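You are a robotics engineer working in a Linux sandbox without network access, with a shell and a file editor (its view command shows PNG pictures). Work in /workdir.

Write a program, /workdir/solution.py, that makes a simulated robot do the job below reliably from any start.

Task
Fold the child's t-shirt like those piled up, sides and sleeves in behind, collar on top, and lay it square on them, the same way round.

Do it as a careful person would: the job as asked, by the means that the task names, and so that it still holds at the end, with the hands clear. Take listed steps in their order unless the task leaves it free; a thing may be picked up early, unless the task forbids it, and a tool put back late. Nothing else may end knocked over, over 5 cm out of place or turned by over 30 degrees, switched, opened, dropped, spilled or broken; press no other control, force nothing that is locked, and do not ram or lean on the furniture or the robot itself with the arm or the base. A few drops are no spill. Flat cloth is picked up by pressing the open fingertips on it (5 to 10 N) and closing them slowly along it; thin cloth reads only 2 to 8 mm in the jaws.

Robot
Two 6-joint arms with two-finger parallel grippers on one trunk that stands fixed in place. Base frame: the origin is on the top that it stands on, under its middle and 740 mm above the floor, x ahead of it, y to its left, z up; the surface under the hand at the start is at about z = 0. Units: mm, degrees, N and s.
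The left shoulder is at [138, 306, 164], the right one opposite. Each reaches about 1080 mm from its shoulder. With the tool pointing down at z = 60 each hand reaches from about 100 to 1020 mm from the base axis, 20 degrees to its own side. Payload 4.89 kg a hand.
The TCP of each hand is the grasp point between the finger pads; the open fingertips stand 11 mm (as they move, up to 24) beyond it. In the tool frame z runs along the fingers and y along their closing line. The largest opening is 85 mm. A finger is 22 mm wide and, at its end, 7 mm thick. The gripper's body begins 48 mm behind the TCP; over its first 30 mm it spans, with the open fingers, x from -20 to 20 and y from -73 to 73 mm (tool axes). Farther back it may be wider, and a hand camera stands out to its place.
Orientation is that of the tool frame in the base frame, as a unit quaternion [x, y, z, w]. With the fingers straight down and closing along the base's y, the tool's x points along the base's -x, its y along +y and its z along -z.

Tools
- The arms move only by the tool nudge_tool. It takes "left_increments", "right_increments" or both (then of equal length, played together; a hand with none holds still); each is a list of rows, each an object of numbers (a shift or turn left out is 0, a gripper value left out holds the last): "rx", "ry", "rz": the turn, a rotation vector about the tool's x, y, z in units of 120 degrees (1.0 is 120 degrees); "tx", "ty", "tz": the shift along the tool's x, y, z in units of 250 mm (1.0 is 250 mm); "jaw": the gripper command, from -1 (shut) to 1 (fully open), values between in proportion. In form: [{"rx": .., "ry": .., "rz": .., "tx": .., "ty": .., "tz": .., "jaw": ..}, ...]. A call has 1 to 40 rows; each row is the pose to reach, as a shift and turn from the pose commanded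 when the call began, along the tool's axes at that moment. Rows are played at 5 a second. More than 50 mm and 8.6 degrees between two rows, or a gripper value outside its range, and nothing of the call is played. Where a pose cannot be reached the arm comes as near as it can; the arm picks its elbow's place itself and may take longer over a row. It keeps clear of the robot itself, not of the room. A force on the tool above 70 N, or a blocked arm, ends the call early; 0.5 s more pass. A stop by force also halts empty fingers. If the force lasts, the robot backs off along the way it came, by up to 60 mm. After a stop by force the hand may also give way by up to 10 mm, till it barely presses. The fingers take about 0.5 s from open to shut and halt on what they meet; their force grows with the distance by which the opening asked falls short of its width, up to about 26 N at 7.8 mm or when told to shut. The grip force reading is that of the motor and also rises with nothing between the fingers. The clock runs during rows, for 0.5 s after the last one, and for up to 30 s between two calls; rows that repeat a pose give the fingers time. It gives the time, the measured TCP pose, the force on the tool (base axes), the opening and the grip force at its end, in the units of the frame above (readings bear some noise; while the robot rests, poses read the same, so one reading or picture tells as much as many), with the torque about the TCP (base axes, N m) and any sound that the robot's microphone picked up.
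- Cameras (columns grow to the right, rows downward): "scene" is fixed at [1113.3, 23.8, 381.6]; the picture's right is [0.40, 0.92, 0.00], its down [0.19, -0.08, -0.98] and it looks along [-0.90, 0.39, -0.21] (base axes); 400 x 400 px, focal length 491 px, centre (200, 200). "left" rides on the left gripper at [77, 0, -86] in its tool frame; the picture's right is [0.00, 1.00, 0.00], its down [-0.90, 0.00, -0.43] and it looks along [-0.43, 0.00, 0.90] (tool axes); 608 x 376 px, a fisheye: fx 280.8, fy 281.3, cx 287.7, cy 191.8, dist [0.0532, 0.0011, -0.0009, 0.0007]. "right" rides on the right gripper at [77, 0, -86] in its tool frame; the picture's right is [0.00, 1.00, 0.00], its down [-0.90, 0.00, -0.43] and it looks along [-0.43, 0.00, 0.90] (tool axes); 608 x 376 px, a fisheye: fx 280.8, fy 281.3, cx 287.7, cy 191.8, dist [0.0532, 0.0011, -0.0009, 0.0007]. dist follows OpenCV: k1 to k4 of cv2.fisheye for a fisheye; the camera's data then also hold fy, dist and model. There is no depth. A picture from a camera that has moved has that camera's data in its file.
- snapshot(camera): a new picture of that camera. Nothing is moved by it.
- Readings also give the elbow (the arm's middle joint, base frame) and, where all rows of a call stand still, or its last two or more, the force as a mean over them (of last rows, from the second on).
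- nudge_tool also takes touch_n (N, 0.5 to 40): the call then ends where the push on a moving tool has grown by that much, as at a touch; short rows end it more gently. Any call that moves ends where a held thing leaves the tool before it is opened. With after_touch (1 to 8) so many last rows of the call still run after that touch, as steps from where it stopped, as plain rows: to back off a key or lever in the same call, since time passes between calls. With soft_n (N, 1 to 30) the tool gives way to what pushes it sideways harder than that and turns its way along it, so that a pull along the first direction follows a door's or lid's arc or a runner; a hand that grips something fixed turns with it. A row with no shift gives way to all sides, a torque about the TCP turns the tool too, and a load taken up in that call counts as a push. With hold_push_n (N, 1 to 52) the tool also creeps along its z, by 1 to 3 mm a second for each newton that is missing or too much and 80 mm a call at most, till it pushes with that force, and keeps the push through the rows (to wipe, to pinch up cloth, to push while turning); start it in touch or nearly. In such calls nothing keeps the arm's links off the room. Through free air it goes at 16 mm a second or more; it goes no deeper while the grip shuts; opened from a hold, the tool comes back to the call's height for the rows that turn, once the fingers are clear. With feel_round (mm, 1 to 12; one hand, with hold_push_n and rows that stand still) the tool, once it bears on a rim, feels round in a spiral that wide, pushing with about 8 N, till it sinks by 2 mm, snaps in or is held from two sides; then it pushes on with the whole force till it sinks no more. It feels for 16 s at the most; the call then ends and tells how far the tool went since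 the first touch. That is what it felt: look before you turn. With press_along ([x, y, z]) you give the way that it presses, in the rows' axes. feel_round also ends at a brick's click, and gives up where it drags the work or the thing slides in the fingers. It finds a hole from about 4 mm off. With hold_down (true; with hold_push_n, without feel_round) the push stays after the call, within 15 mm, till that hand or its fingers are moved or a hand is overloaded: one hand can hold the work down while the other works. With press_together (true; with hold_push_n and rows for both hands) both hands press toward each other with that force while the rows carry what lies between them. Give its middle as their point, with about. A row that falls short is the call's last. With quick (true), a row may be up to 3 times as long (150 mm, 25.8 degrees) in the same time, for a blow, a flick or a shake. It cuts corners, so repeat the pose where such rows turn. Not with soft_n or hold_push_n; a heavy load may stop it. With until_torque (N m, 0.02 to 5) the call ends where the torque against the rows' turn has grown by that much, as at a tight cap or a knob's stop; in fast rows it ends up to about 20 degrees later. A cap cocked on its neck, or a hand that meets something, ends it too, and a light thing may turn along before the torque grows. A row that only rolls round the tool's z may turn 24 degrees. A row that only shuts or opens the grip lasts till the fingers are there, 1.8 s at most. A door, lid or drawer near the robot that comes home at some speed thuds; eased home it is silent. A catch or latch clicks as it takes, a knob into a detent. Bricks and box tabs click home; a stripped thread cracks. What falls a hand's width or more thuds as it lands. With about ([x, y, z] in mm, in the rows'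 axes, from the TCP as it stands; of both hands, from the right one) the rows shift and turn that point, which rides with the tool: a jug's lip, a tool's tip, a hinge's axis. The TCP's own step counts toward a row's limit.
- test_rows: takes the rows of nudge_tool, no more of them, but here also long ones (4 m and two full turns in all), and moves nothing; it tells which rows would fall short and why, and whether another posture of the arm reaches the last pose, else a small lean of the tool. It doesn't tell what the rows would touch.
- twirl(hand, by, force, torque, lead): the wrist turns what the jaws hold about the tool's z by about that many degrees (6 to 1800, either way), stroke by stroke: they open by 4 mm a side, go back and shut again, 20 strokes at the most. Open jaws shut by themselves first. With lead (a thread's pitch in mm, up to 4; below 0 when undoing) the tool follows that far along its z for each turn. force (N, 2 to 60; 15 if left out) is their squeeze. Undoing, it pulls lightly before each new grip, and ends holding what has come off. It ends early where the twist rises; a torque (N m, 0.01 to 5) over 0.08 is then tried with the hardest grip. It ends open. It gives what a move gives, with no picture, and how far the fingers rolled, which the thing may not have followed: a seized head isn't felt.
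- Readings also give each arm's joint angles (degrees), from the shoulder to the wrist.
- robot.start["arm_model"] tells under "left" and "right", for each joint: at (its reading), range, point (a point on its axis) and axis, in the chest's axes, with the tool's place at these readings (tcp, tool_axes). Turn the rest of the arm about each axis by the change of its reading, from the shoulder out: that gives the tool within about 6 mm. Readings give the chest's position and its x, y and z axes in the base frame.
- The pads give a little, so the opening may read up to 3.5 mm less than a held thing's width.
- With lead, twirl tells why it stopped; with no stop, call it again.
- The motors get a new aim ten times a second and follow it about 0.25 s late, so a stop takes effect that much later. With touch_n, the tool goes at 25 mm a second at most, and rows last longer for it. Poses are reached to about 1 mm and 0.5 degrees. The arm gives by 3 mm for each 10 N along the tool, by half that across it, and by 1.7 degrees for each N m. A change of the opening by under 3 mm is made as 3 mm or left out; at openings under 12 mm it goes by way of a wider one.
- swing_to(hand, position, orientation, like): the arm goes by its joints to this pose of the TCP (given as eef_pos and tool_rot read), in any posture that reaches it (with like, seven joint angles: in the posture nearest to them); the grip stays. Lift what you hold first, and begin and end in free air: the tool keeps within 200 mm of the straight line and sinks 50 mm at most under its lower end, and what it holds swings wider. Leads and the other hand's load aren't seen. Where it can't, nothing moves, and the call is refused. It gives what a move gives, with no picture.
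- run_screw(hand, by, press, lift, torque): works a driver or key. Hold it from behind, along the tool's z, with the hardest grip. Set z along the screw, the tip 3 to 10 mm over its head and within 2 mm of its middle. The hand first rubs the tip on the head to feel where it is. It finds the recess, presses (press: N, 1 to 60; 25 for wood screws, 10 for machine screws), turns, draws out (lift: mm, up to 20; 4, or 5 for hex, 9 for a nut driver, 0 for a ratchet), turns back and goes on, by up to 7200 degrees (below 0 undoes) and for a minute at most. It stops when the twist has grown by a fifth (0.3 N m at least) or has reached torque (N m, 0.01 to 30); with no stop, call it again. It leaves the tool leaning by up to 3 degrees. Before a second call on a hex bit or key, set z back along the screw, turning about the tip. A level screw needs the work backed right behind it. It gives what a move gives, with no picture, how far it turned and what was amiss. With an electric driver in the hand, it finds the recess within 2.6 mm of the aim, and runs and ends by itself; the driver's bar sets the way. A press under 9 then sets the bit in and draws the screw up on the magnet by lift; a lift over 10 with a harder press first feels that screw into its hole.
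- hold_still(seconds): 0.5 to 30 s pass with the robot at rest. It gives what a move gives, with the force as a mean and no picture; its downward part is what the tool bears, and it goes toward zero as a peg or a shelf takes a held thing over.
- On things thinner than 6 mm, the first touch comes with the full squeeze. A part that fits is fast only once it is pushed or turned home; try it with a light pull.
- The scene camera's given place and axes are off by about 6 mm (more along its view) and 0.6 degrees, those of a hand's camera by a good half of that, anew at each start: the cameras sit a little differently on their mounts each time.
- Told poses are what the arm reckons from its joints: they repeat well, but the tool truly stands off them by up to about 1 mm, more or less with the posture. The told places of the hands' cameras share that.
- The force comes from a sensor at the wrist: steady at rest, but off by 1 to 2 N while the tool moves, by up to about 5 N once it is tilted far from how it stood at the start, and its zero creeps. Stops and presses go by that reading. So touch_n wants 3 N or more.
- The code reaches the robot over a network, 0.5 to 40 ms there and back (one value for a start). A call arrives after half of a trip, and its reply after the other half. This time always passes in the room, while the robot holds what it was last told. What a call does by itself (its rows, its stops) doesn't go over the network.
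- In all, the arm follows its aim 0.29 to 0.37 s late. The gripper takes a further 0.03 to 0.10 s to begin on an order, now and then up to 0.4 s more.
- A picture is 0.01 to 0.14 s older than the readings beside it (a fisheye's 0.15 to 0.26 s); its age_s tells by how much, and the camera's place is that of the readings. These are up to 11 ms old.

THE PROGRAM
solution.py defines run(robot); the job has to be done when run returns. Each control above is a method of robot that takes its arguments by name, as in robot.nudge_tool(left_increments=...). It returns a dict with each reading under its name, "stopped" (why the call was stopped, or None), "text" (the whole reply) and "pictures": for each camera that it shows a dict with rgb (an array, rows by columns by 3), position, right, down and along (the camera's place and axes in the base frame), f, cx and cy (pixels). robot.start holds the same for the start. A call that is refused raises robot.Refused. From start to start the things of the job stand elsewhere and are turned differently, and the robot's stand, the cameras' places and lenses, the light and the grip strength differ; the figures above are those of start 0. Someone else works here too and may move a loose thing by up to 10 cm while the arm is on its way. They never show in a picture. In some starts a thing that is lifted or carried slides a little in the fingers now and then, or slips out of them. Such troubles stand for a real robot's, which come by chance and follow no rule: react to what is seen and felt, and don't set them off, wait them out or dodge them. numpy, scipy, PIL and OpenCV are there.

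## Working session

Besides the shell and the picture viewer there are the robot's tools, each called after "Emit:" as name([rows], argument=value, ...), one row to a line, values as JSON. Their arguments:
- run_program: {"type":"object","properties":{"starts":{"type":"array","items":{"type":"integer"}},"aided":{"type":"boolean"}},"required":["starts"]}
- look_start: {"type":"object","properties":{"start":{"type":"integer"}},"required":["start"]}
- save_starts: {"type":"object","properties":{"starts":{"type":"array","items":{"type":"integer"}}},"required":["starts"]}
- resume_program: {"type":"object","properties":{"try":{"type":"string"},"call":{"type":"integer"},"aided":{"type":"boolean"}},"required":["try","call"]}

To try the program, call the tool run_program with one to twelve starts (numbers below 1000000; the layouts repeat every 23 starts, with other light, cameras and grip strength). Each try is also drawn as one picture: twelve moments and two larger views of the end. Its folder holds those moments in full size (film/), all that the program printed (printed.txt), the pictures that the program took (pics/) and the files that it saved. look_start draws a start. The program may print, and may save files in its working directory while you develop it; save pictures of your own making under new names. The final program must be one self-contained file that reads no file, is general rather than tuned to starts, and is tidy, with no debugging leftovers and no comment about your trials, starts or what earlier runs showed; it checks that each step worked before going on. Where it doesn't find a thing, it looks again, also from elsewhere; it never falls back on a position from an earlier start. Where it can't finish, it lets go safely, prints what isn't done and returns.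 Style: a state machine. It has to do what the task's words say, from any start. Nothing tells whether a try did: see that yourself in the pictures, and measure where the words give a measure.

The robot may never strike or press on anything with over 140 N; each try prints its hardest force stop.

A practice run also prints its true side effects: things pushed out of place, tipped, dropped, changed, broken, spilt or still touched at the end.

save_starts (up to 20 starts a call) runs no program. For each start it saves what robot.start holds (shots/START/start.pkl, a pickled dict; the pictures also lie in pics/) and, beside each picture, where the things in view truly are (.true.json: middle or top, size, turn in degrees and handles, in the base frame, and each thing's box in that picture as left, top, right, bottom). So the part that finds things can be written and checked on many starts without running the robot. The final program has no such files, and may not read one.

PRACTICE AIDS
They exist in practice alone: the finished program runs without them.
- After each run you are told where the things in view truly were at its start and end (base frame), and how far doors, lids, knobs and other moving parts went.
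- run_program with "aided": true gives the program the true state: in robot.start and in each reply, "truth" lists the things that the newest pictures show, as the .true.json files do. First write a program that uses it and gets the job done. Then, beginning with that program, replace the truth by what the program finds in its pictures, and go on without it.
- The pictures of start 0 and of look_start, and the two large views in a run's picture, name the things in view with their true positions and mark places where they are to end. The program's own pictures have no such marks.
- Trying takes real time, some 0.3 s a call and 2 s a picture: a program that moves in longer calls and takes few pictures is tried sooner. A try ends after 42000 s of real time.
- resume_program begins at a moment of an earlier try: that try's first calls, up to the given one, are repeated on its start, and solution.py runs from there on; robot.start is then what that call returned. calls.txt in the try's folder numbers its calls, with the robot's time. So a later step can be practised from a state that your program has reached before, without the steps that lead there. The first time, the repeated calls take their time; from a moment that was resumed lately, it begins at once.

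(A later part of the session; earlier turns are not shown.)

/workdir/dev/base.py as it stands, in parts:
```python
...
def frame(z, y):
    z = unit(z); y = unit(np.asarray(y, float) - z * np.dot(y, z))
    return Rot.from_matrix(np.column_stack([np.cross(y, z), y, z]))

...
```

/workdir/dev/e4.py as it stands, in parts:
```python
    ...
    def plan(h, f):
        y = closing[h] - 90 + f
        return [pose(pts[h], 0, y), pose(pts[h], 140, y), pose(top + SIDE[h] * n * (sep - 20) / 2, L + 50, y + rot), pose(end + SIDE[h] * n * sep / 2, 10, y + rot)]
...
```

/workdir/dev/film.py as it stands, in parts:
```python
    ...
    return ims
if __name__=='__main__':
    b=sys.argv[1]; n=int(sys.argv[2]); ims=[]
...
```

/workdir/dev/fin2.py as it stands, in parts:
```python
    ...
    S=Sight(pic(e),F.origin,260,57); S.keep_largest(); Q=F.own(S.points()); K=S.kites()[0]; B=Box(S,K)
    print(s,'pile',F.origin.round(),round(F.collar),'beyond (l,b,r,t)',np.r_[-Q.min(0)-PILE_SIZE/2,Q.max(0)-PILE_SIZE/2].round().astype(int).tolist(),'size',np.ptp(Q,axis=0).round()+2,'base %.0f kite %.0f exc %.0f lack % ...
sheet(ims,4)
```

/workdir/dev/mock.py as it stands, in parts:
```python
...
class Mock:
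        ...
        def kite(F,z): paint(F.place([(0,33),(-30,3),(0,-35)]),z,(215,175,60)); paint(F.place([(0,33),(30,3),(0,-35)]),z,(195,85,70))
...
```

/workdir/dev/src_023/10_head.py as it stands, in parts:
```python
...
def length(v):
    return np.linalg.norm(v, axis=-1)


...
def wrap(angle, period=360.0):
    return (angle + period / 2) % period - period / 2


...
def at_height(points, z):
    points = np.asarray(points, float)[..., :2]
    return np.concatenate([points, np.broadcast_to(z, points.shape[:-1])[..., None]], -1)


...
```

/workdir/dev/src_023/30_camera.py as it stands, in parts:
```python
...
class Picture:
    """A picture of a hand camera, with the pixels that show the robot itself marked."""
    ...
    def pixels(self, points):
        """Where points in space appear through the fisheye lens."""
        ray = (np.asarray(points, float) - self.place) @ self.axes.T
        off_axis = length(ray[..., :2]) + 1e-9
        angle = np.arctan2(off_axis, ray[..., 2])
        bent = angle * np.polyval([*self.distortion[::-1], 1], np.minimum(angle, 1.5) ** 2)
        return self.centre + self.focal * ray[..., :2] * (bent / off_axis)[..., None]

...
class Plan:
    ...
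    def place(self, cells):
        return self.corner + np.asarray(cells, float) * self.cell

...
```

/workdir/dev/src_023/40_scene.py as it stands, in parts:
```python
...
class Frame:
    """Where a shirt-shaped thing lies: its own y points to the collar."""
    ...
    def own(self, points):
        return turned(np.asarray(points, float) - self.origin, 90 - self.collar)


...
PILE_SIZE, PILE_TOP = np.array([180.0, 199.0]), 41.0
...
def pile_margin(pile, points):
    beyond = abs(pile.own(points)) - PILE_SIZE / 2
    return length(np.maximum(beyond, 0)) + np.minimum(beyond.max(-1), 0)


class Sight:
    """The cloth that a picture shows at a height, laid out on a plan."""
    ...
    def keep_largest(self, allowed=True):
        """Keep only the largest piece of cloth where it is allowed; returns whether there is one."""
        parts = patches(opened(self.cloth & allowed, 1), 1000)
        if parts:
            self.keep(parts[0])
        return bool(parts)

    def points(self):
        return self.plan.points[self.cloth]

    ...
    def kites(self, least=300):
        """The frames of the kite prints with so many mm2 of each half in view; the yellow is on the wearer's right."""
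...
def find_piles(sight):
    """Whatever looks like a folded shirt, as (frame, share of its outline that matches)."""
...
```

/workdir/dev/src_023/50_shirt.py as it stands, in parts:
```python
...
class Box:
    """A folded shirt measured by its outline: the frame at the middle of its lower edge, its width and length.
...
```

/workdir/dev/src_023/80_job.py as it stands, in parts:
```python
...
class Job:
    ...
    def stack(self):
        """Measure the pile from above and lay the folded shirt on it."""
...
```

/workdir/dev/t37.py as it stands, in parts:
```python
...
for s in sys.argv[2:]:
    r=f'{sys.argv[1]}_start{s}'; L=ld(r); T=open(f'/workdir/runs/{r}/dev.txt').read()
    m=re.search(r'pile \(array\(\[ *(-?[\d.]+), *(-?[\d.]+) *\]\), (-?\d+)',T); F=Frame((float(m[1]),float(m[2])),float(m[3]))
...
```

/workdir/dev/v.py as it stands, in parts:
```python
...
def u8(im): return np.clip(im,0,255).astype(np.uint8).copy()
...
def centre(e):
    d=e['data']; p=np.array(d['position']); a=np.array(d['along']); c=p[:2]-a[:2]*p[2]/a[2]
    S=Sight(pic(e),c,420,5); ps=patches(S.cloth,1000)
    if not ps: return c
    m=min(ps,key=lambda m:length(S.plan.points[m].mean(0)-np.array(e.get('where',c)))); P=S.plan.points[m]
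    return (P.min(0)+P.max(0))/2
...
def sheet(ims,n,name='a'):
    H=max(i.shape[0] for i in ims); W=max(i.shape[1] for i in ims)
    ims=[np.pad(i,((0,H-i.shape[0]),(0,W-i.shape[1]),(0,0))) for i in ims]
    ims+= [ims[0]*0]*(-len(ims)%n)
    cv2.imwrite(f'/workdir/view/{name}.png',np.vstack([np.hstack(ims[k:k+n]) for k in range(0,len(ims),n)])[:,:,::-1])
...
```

View /workdir/runs/023_start397/film.png

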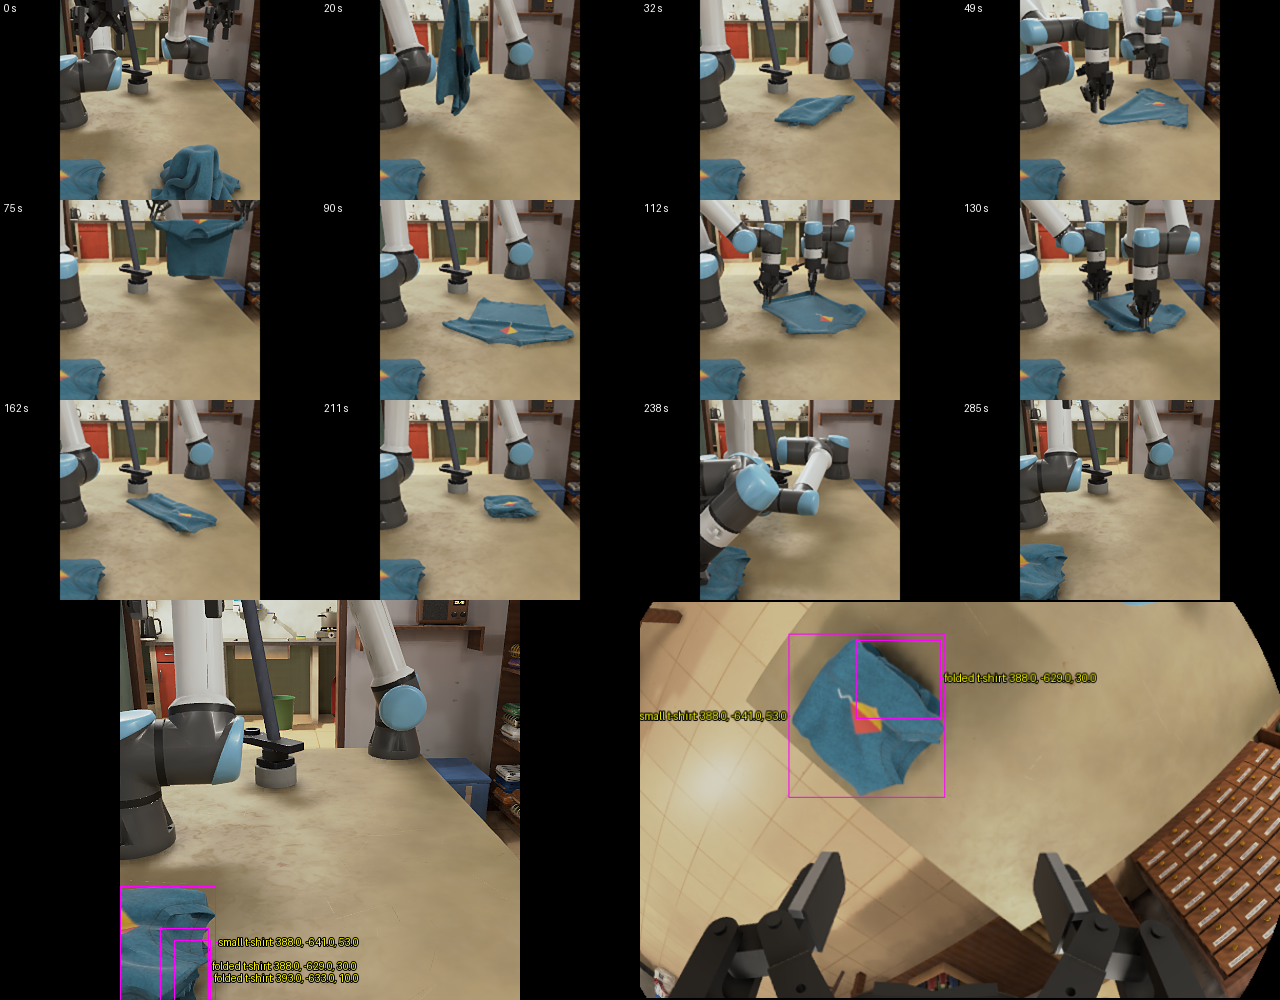

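```bash
cd /workdir/dev && cat > fin3.py <<'E'
from v import *
import json,re
from PIL import Image
def P_of(f):
    d=json.load(open(f[:-4]+'.json')); P=Picture.__new__(Picture)
    P.rgb=np.asarray(Image.open(f).convert('RGB'),np.float32); P.place=np.array(d['position']); P.axes=np.array([d['right'],d['down'],d['along']])
    P.focal=np.array([d['f'],d.get('fy',d['f'])]); P.centre=np.array([d['cx'],d['cy']]); P.distortion=np.array(d['dist']); P.clear=np.ones(P.rgb.shape[:2],np.uint8); P.name=f.split('/')[-1]
    return P
def pics(r): return [f for f in sorted(glob.glob(f'/workdir/runs/{r}/pics/*.png'),key=lambda f:int(f.split('/')[-1].split('_')[0])) if 'scene' not in f]
def up(P,F,z,R,res,lab='',cy=0):
    g=np.stack(np.meshgrid(np.arange(-R,R,res),np.arange(R,-R,-res)+cy),-1); W=F.place(g)
    u,v=np.moveaxis(P.pixels(at_height(W,z)).astype(np.float32),-1,0); im=u8(cv2.remap(P.rgb,u,v,cv2.INTER_CUBIC)*1.3)
    cv2.putText(im,lab,(3,15),0,.5,(255,255,0)); return im
def pile_seq(r):
    fs=pics(r); last=P_of(fs[-1]); seq=[]
    for f in fs[::-1]:
        P=P_of(f)
        if P.place[2]<500 and length(P.place-last.place)<120: seq.append(P)
        elif seq and P.place[2]>500: break
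    seq=seq[::-1]; P=seq[0]
    F=min(find_piles(Sight(P,P.place[:2],400,PILE_TOP-5)),key=lambda p:length(p[0].origin-P.place[:2]))[0]
    F=max(find_piles(Sight(P,F.origin,260,PILE_TOP-5)),key=lambda p:p[1])[0]
    return F,seq
if __name__=='__main__':
  ims=[]
  for s in sys.argv[2:]:
    r=f'{sys.argv[1]}_start{s}'; F,seq=pile_seq(r); R=140; res=.7; P=seq[-1]
    im=up(P,F,57,R,res,s)
    def q(p): return (int((p[0]+R)/res),int((R-p[1])/res))
    cv2.rectangle(im,q((-90,99.5)),q((90,-99.5)),(255,255,0),1); ims.append(im)
    S=Sight(P,F.origin,260,57); S.keep_largest(); Q=F.own(S.points()); K=S.kites()[0]; B=Box(S,K)
    print(s,'pile',F.origin.round(),round(F.collar),'pats',len(seq)-2,'beyond (l,b,r,t)',np.r_[-Q.min(0)-PILE_SIZE/2,Q.max(0)-PILE_SIZE/2].round().astype(int).tolist(),'size',np.ptp(Q,axis=0).round()+2,'base %.0f kite %.0f exc %.0f lack %.0f turn %.0f'%(B.base,B.kite[0],B.excess,B.lack,wrap(B.frame.collar-F.collar)))
  sheet(ims,4)
E
rm -f ../view/a.png; OMP_NUM_THREADS=1 python fin3.py 023 391 392 394 395 397 398 400 402 404 406 409 412
```

```text
391 pile [706. 292.] 132 pats 2 beyond (l,b,r,t) [2, -1, -1, -4] size [182. 196.] base 162 kite 4 exc 5 lack 7 turn -1
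392 pile [671. 319.] 146 pats 1 beyond (l,b,r,t) [-5, -3, 0, 7] size [177. 204.] base 156 kite 5 exc 5 lack 7 turn -2
394 pile [703. 297.] 143 pats 1 beyond (l,b,r,t) [3, -6, 2, 4] size [187. 199.] base 166 kite 7 exc 2 lack 5 turn 1
395 pile [717. 307.] 128 pats 2 beyond (l,b,r,t) [0, 1, 5, 4] size [188. 206.] base 161 kite -3 exc 6 lack 7 turn 0
397 pile [ 399. -640.] 43 pats 2 beyond (l,b,r,t) [8, 5, -3, -1] size [188. 205.] base 166 kite -9 exc 5 lack 10 turn 3
398 pile [698. 317.] 127 pats 2 beyond (l,b,r,t) [5, -11, 0, 6] size [186. 196.] base 163 kite -7 exc 8 lack 6 turn 0
400 pile [ 405. -608.] 46 pats 1 beyond (l,b,r,t) [-3, 5, 10, 6] size [189. 212.] base 172 kite 5 exc 4 lack 6 turn 0
402 pile [384.  47.] 116 pats 2 beyond (l,b,r,t) [1, -5, 9, 16] size [192. 212.] base 171 kite 15 exc 8 lack 6 turn -4
404 pile [416.  58.] 137 pats 3 beyond (l,b,r,t) [15, -4, 4, 12] size [201. 209.] base 172 kite 3 exc 8 lack 7 turn 4
406 pile [ 388. -613.] 28 pats 1 beyond (l,b,r,t) [1, 0, 19, 1] size [202. 201.] base 184 kite 3 exc 4 lack 6 turn -1
409 pile [ 295. -484.] 48 pats 3 beyond (l,b,r,t) [3, -1, 2, 6] size [187. 205.] base 160 kite 7 exc 4 lack 8 turn 4
412 pile [ 386. -531.] 61 pats 2 beyond (l,b,r,t) [-3, 2, 7, 4] size [186. 207.] base 164 kite 8 exc 10 lack 7 turn 2
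```

View /workdir/view/a.png

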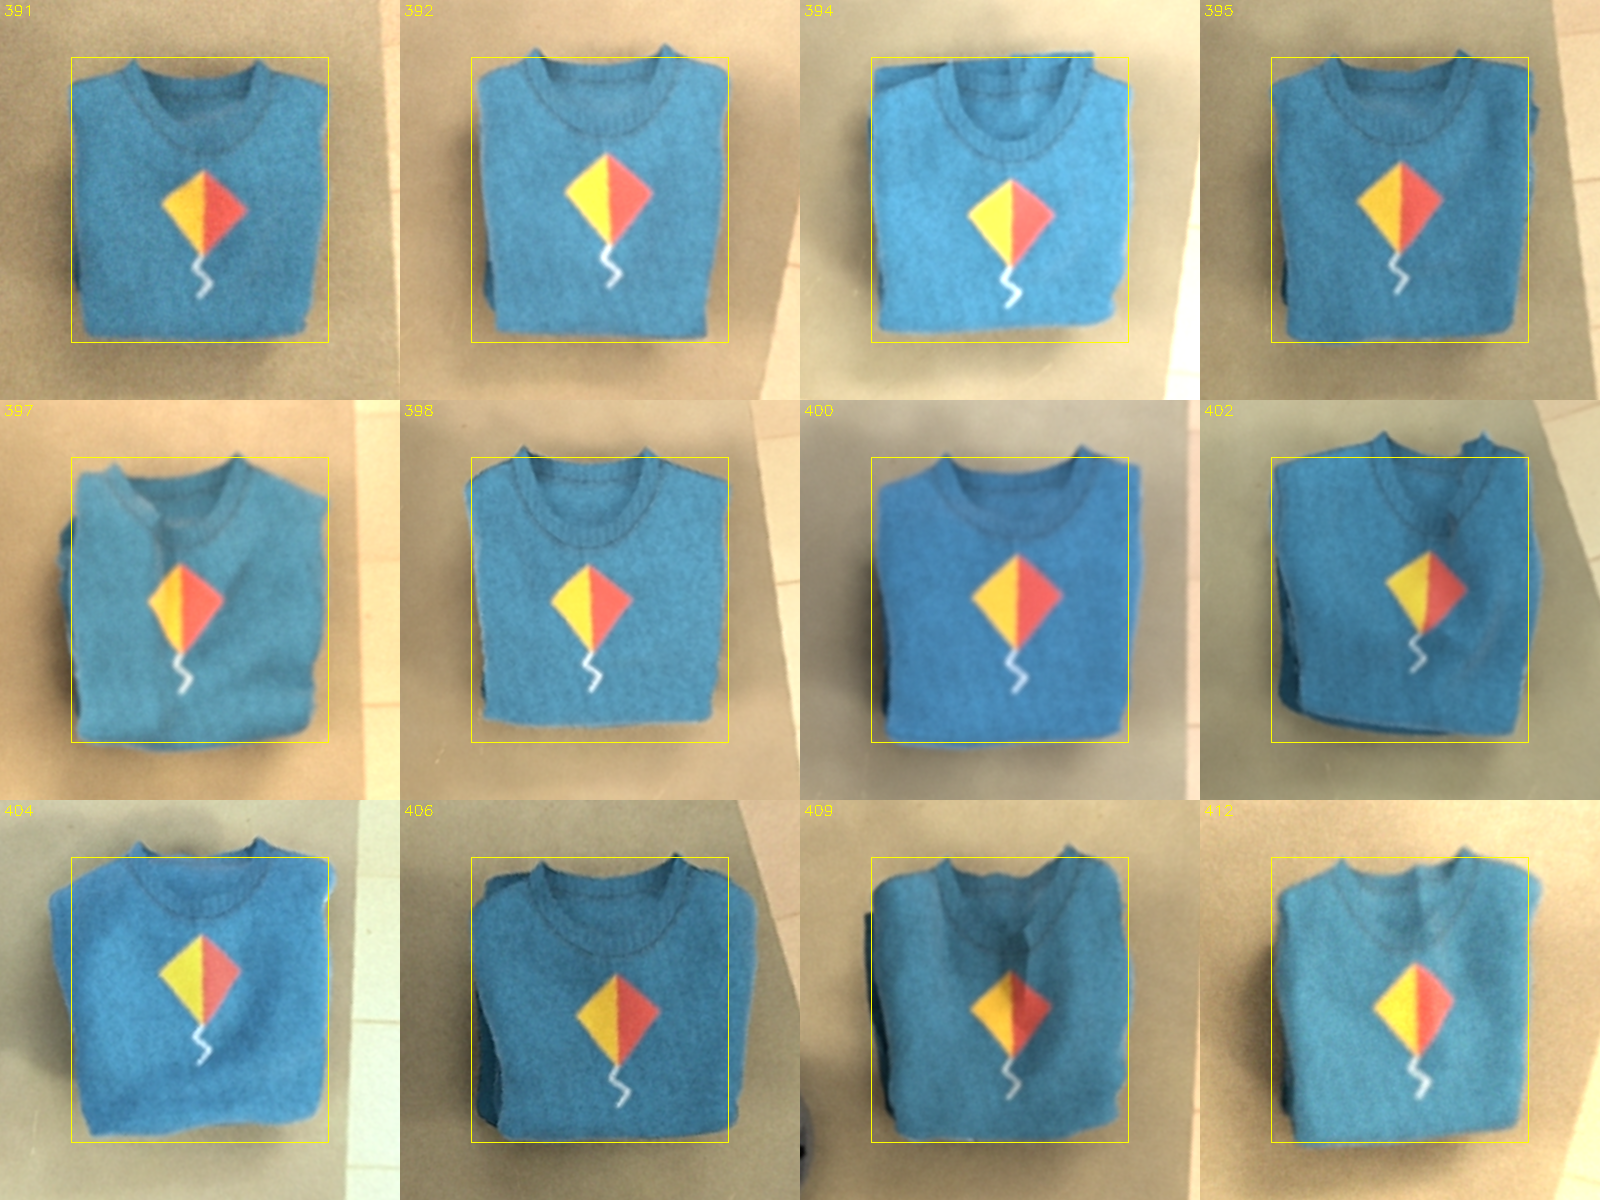

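```bash
cd /workdir/dev && cat > t38.py <<'E'
from fin3 import *
ims=[]
for s in sys.argv[2:]:
    r=f'{sys.argv[1]}_start{s}'; F,seq=pile_seq(r); R=130; res=.8; row=[]
    for k,P in enumerate(seq):
        z=57 if k else 38
        im=up(P,F,z,R,res,s)
        def q(p): return (int((p[0]+R)/res),int((R-p[1])/res))
        cv2.rectangle(im,q((-90,99.5)),q((90,-99.5)),(255,255,0),1)
        S=Sight(P,F.origin,260,z); S.keep_largest(); Q=F.own(S.points()); K=S.kites()[0]; B=Box(S,K)
        t='w%.0f base%.0f fl%.0f ex%.0f'%(np.ptp(Q[:,0])+2,B.base,B.flare,B.excess); cv2.putText(im,t,(45,15),0,.5,(255,255,255)); row.append(im)
    ims+=row+[row[0]*0]*(5-len(row))
sheet(ims,5)
E
rm -f ../view/a.png; OMP_NUM_THREADS=1 python t38.py 023 397 409 402 404
```

```text
(no output)
```

View /workdir/view/a.png

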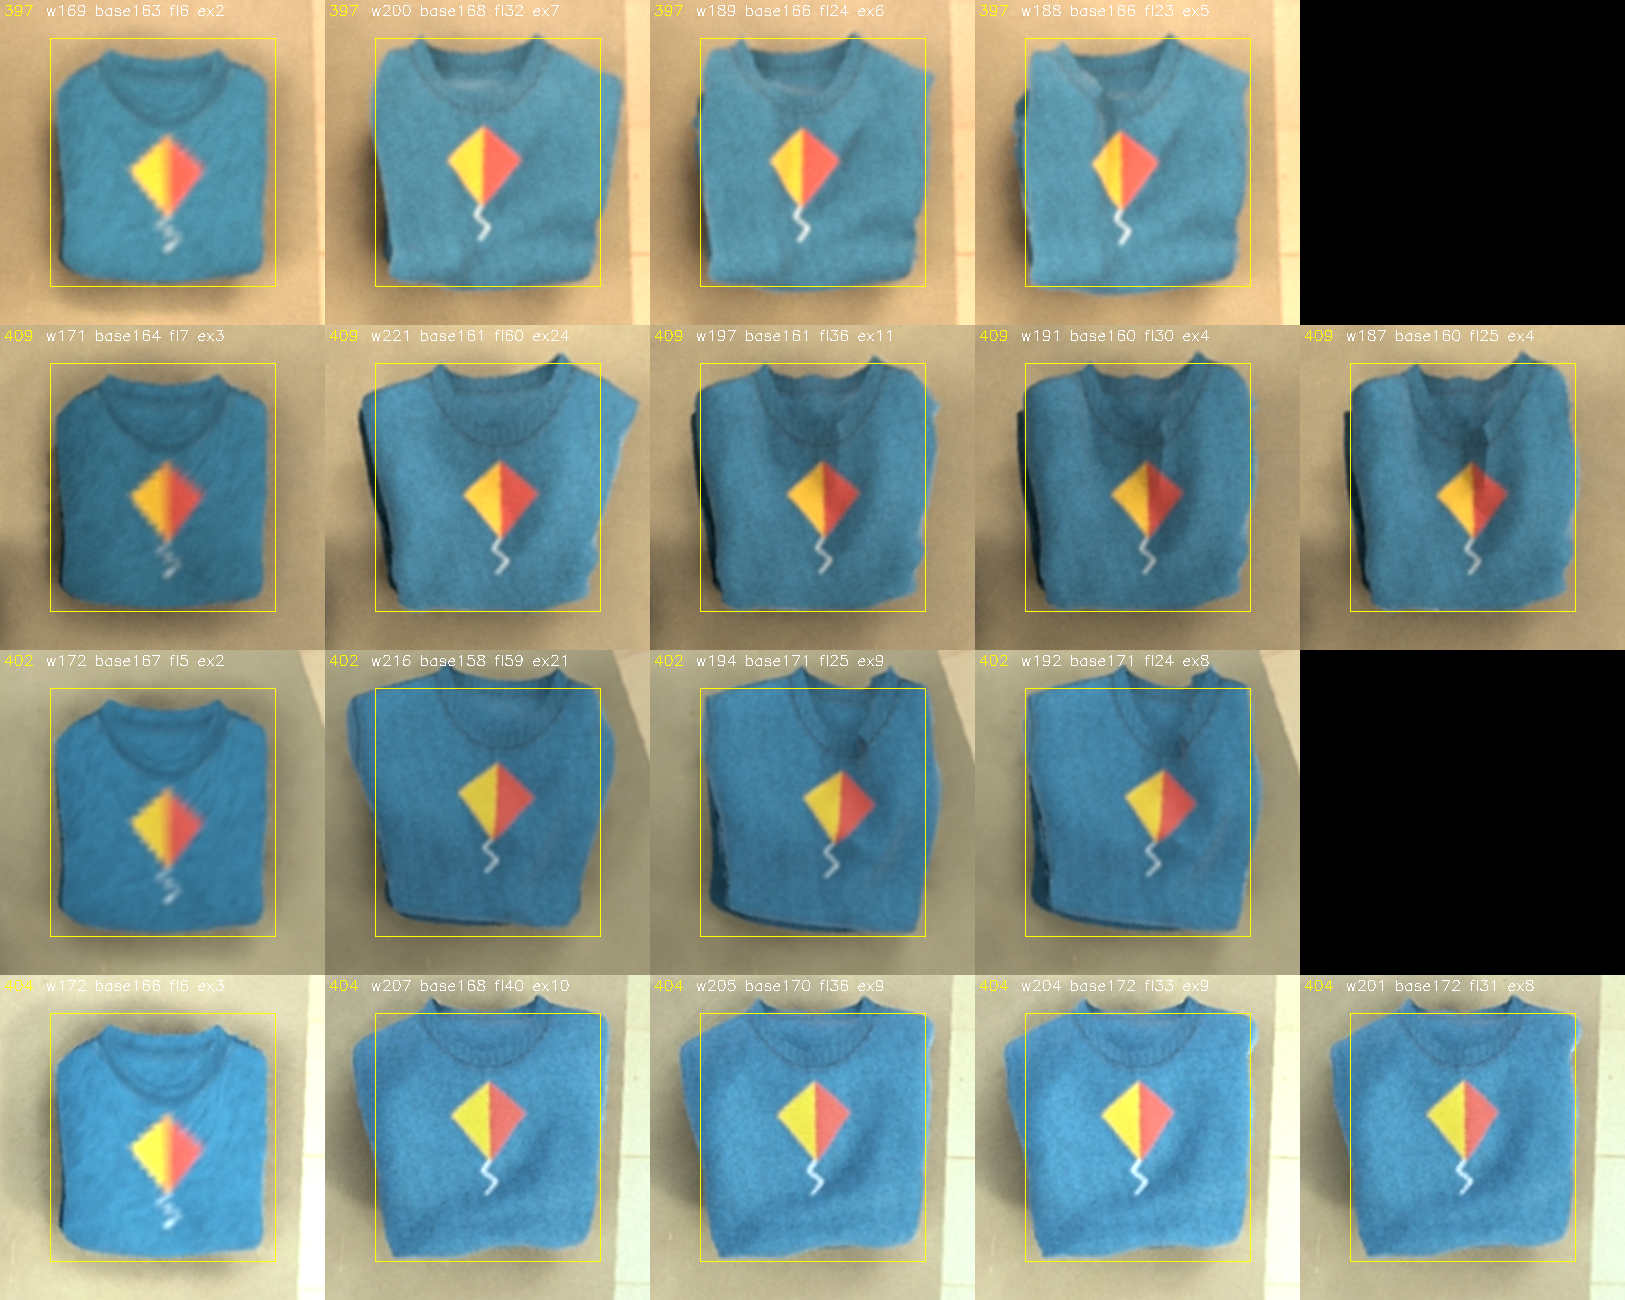

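```bash
cd /workdir/dev && cat > t39.py <<'E'
from fin3 import *
ims=[]
for s in sys.argv[2:]:
    r=f'{sys.argv[1]}_start{s}'; F,seq=pile_seq(r); fs=pics(r); k0=[f.split('/')[-1] for f in fs].index(seq[0].name); row=[]
    for f in fs[:k0][::-1]:
        P=P_of(f)
        if P.place[2]<500: continue
        c=P.place[:2]-P.axes[2,:2]*P.place[2]/P.axes[2,2]
        S=Sight(P,c,420,10)
        if not S.keep_largest(pile_margin(F,S.plan.points)>25): continue
        K=S.kites()
        if not K: continue
        try: B=Box(S,K[0])
        except ValueError: continue
        row.append((P,B))
        if B.length>300: break
    out=[]
    for P,B in [row[-1],row[0]]:
        im=up(P,Frame(B.frame.place((0,B.length-100)),B.frame.collar),10,130,.8,s)
        cv2.putText(im,'base%.0f fl%.0f l%.0f'%(B.base,B.flare,B.length),(45,15),0,.5,(255,255,255)); ims.append(im); out.append((round(B.base),round(B.flare)))
    P=seq[1]; S=Sight(P,F.origin,260,57); S.keep_largest(); B=Box(S,S.kites()[0]); im=up(P,F,57,130,.8,s); cv2.putText(im,'base%.0f fl%.0f l%.0f'%(B.base,B.flare,B.length),(45,15),0,.5,(255,255,255)); ims.append(im)
    print(s,len(row),out,(round(B.base),round(B.flare)))
ims=[cv2.resize(i,None,fx=.85,fy=.85,interpolation=cv2.INTER_AREA) for i in ims]
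sheet(ims,6)
E
rm -f ../view/a.png; OMP_NUM_THREADS=1 python t39.py 023 391 392 394 395 397 398 400 402 404 406 409 412
```

```text
391 2 [(163, 12), (159, 38)] (162, 37)
392 2 [(158, 2), (148, 28)] (155, 25)
394 2 [(167, 8), (166, 47)] (168, 34)
395 2 [(165, 3), (158, 34)] (161, 42)
397 2 [(161, 8), (158, 42)] (168, 32)
398 2 [(168, 9), (166, 27)] (162, 31)
400 4 [(174, 1), (169, 26)] (172, 20)
402 2 [(160, 3), (163, 33)] (158, 59)
404 2 [(171, 4), (177, 38)] (168, 40)
406 2 [(181, 2), (164, 26)] (184, 26)
409 2 [(162, 9), (157, 48)] (161, 60)
412 2 [(162, 4), (158, 25)] (166, 38)
```

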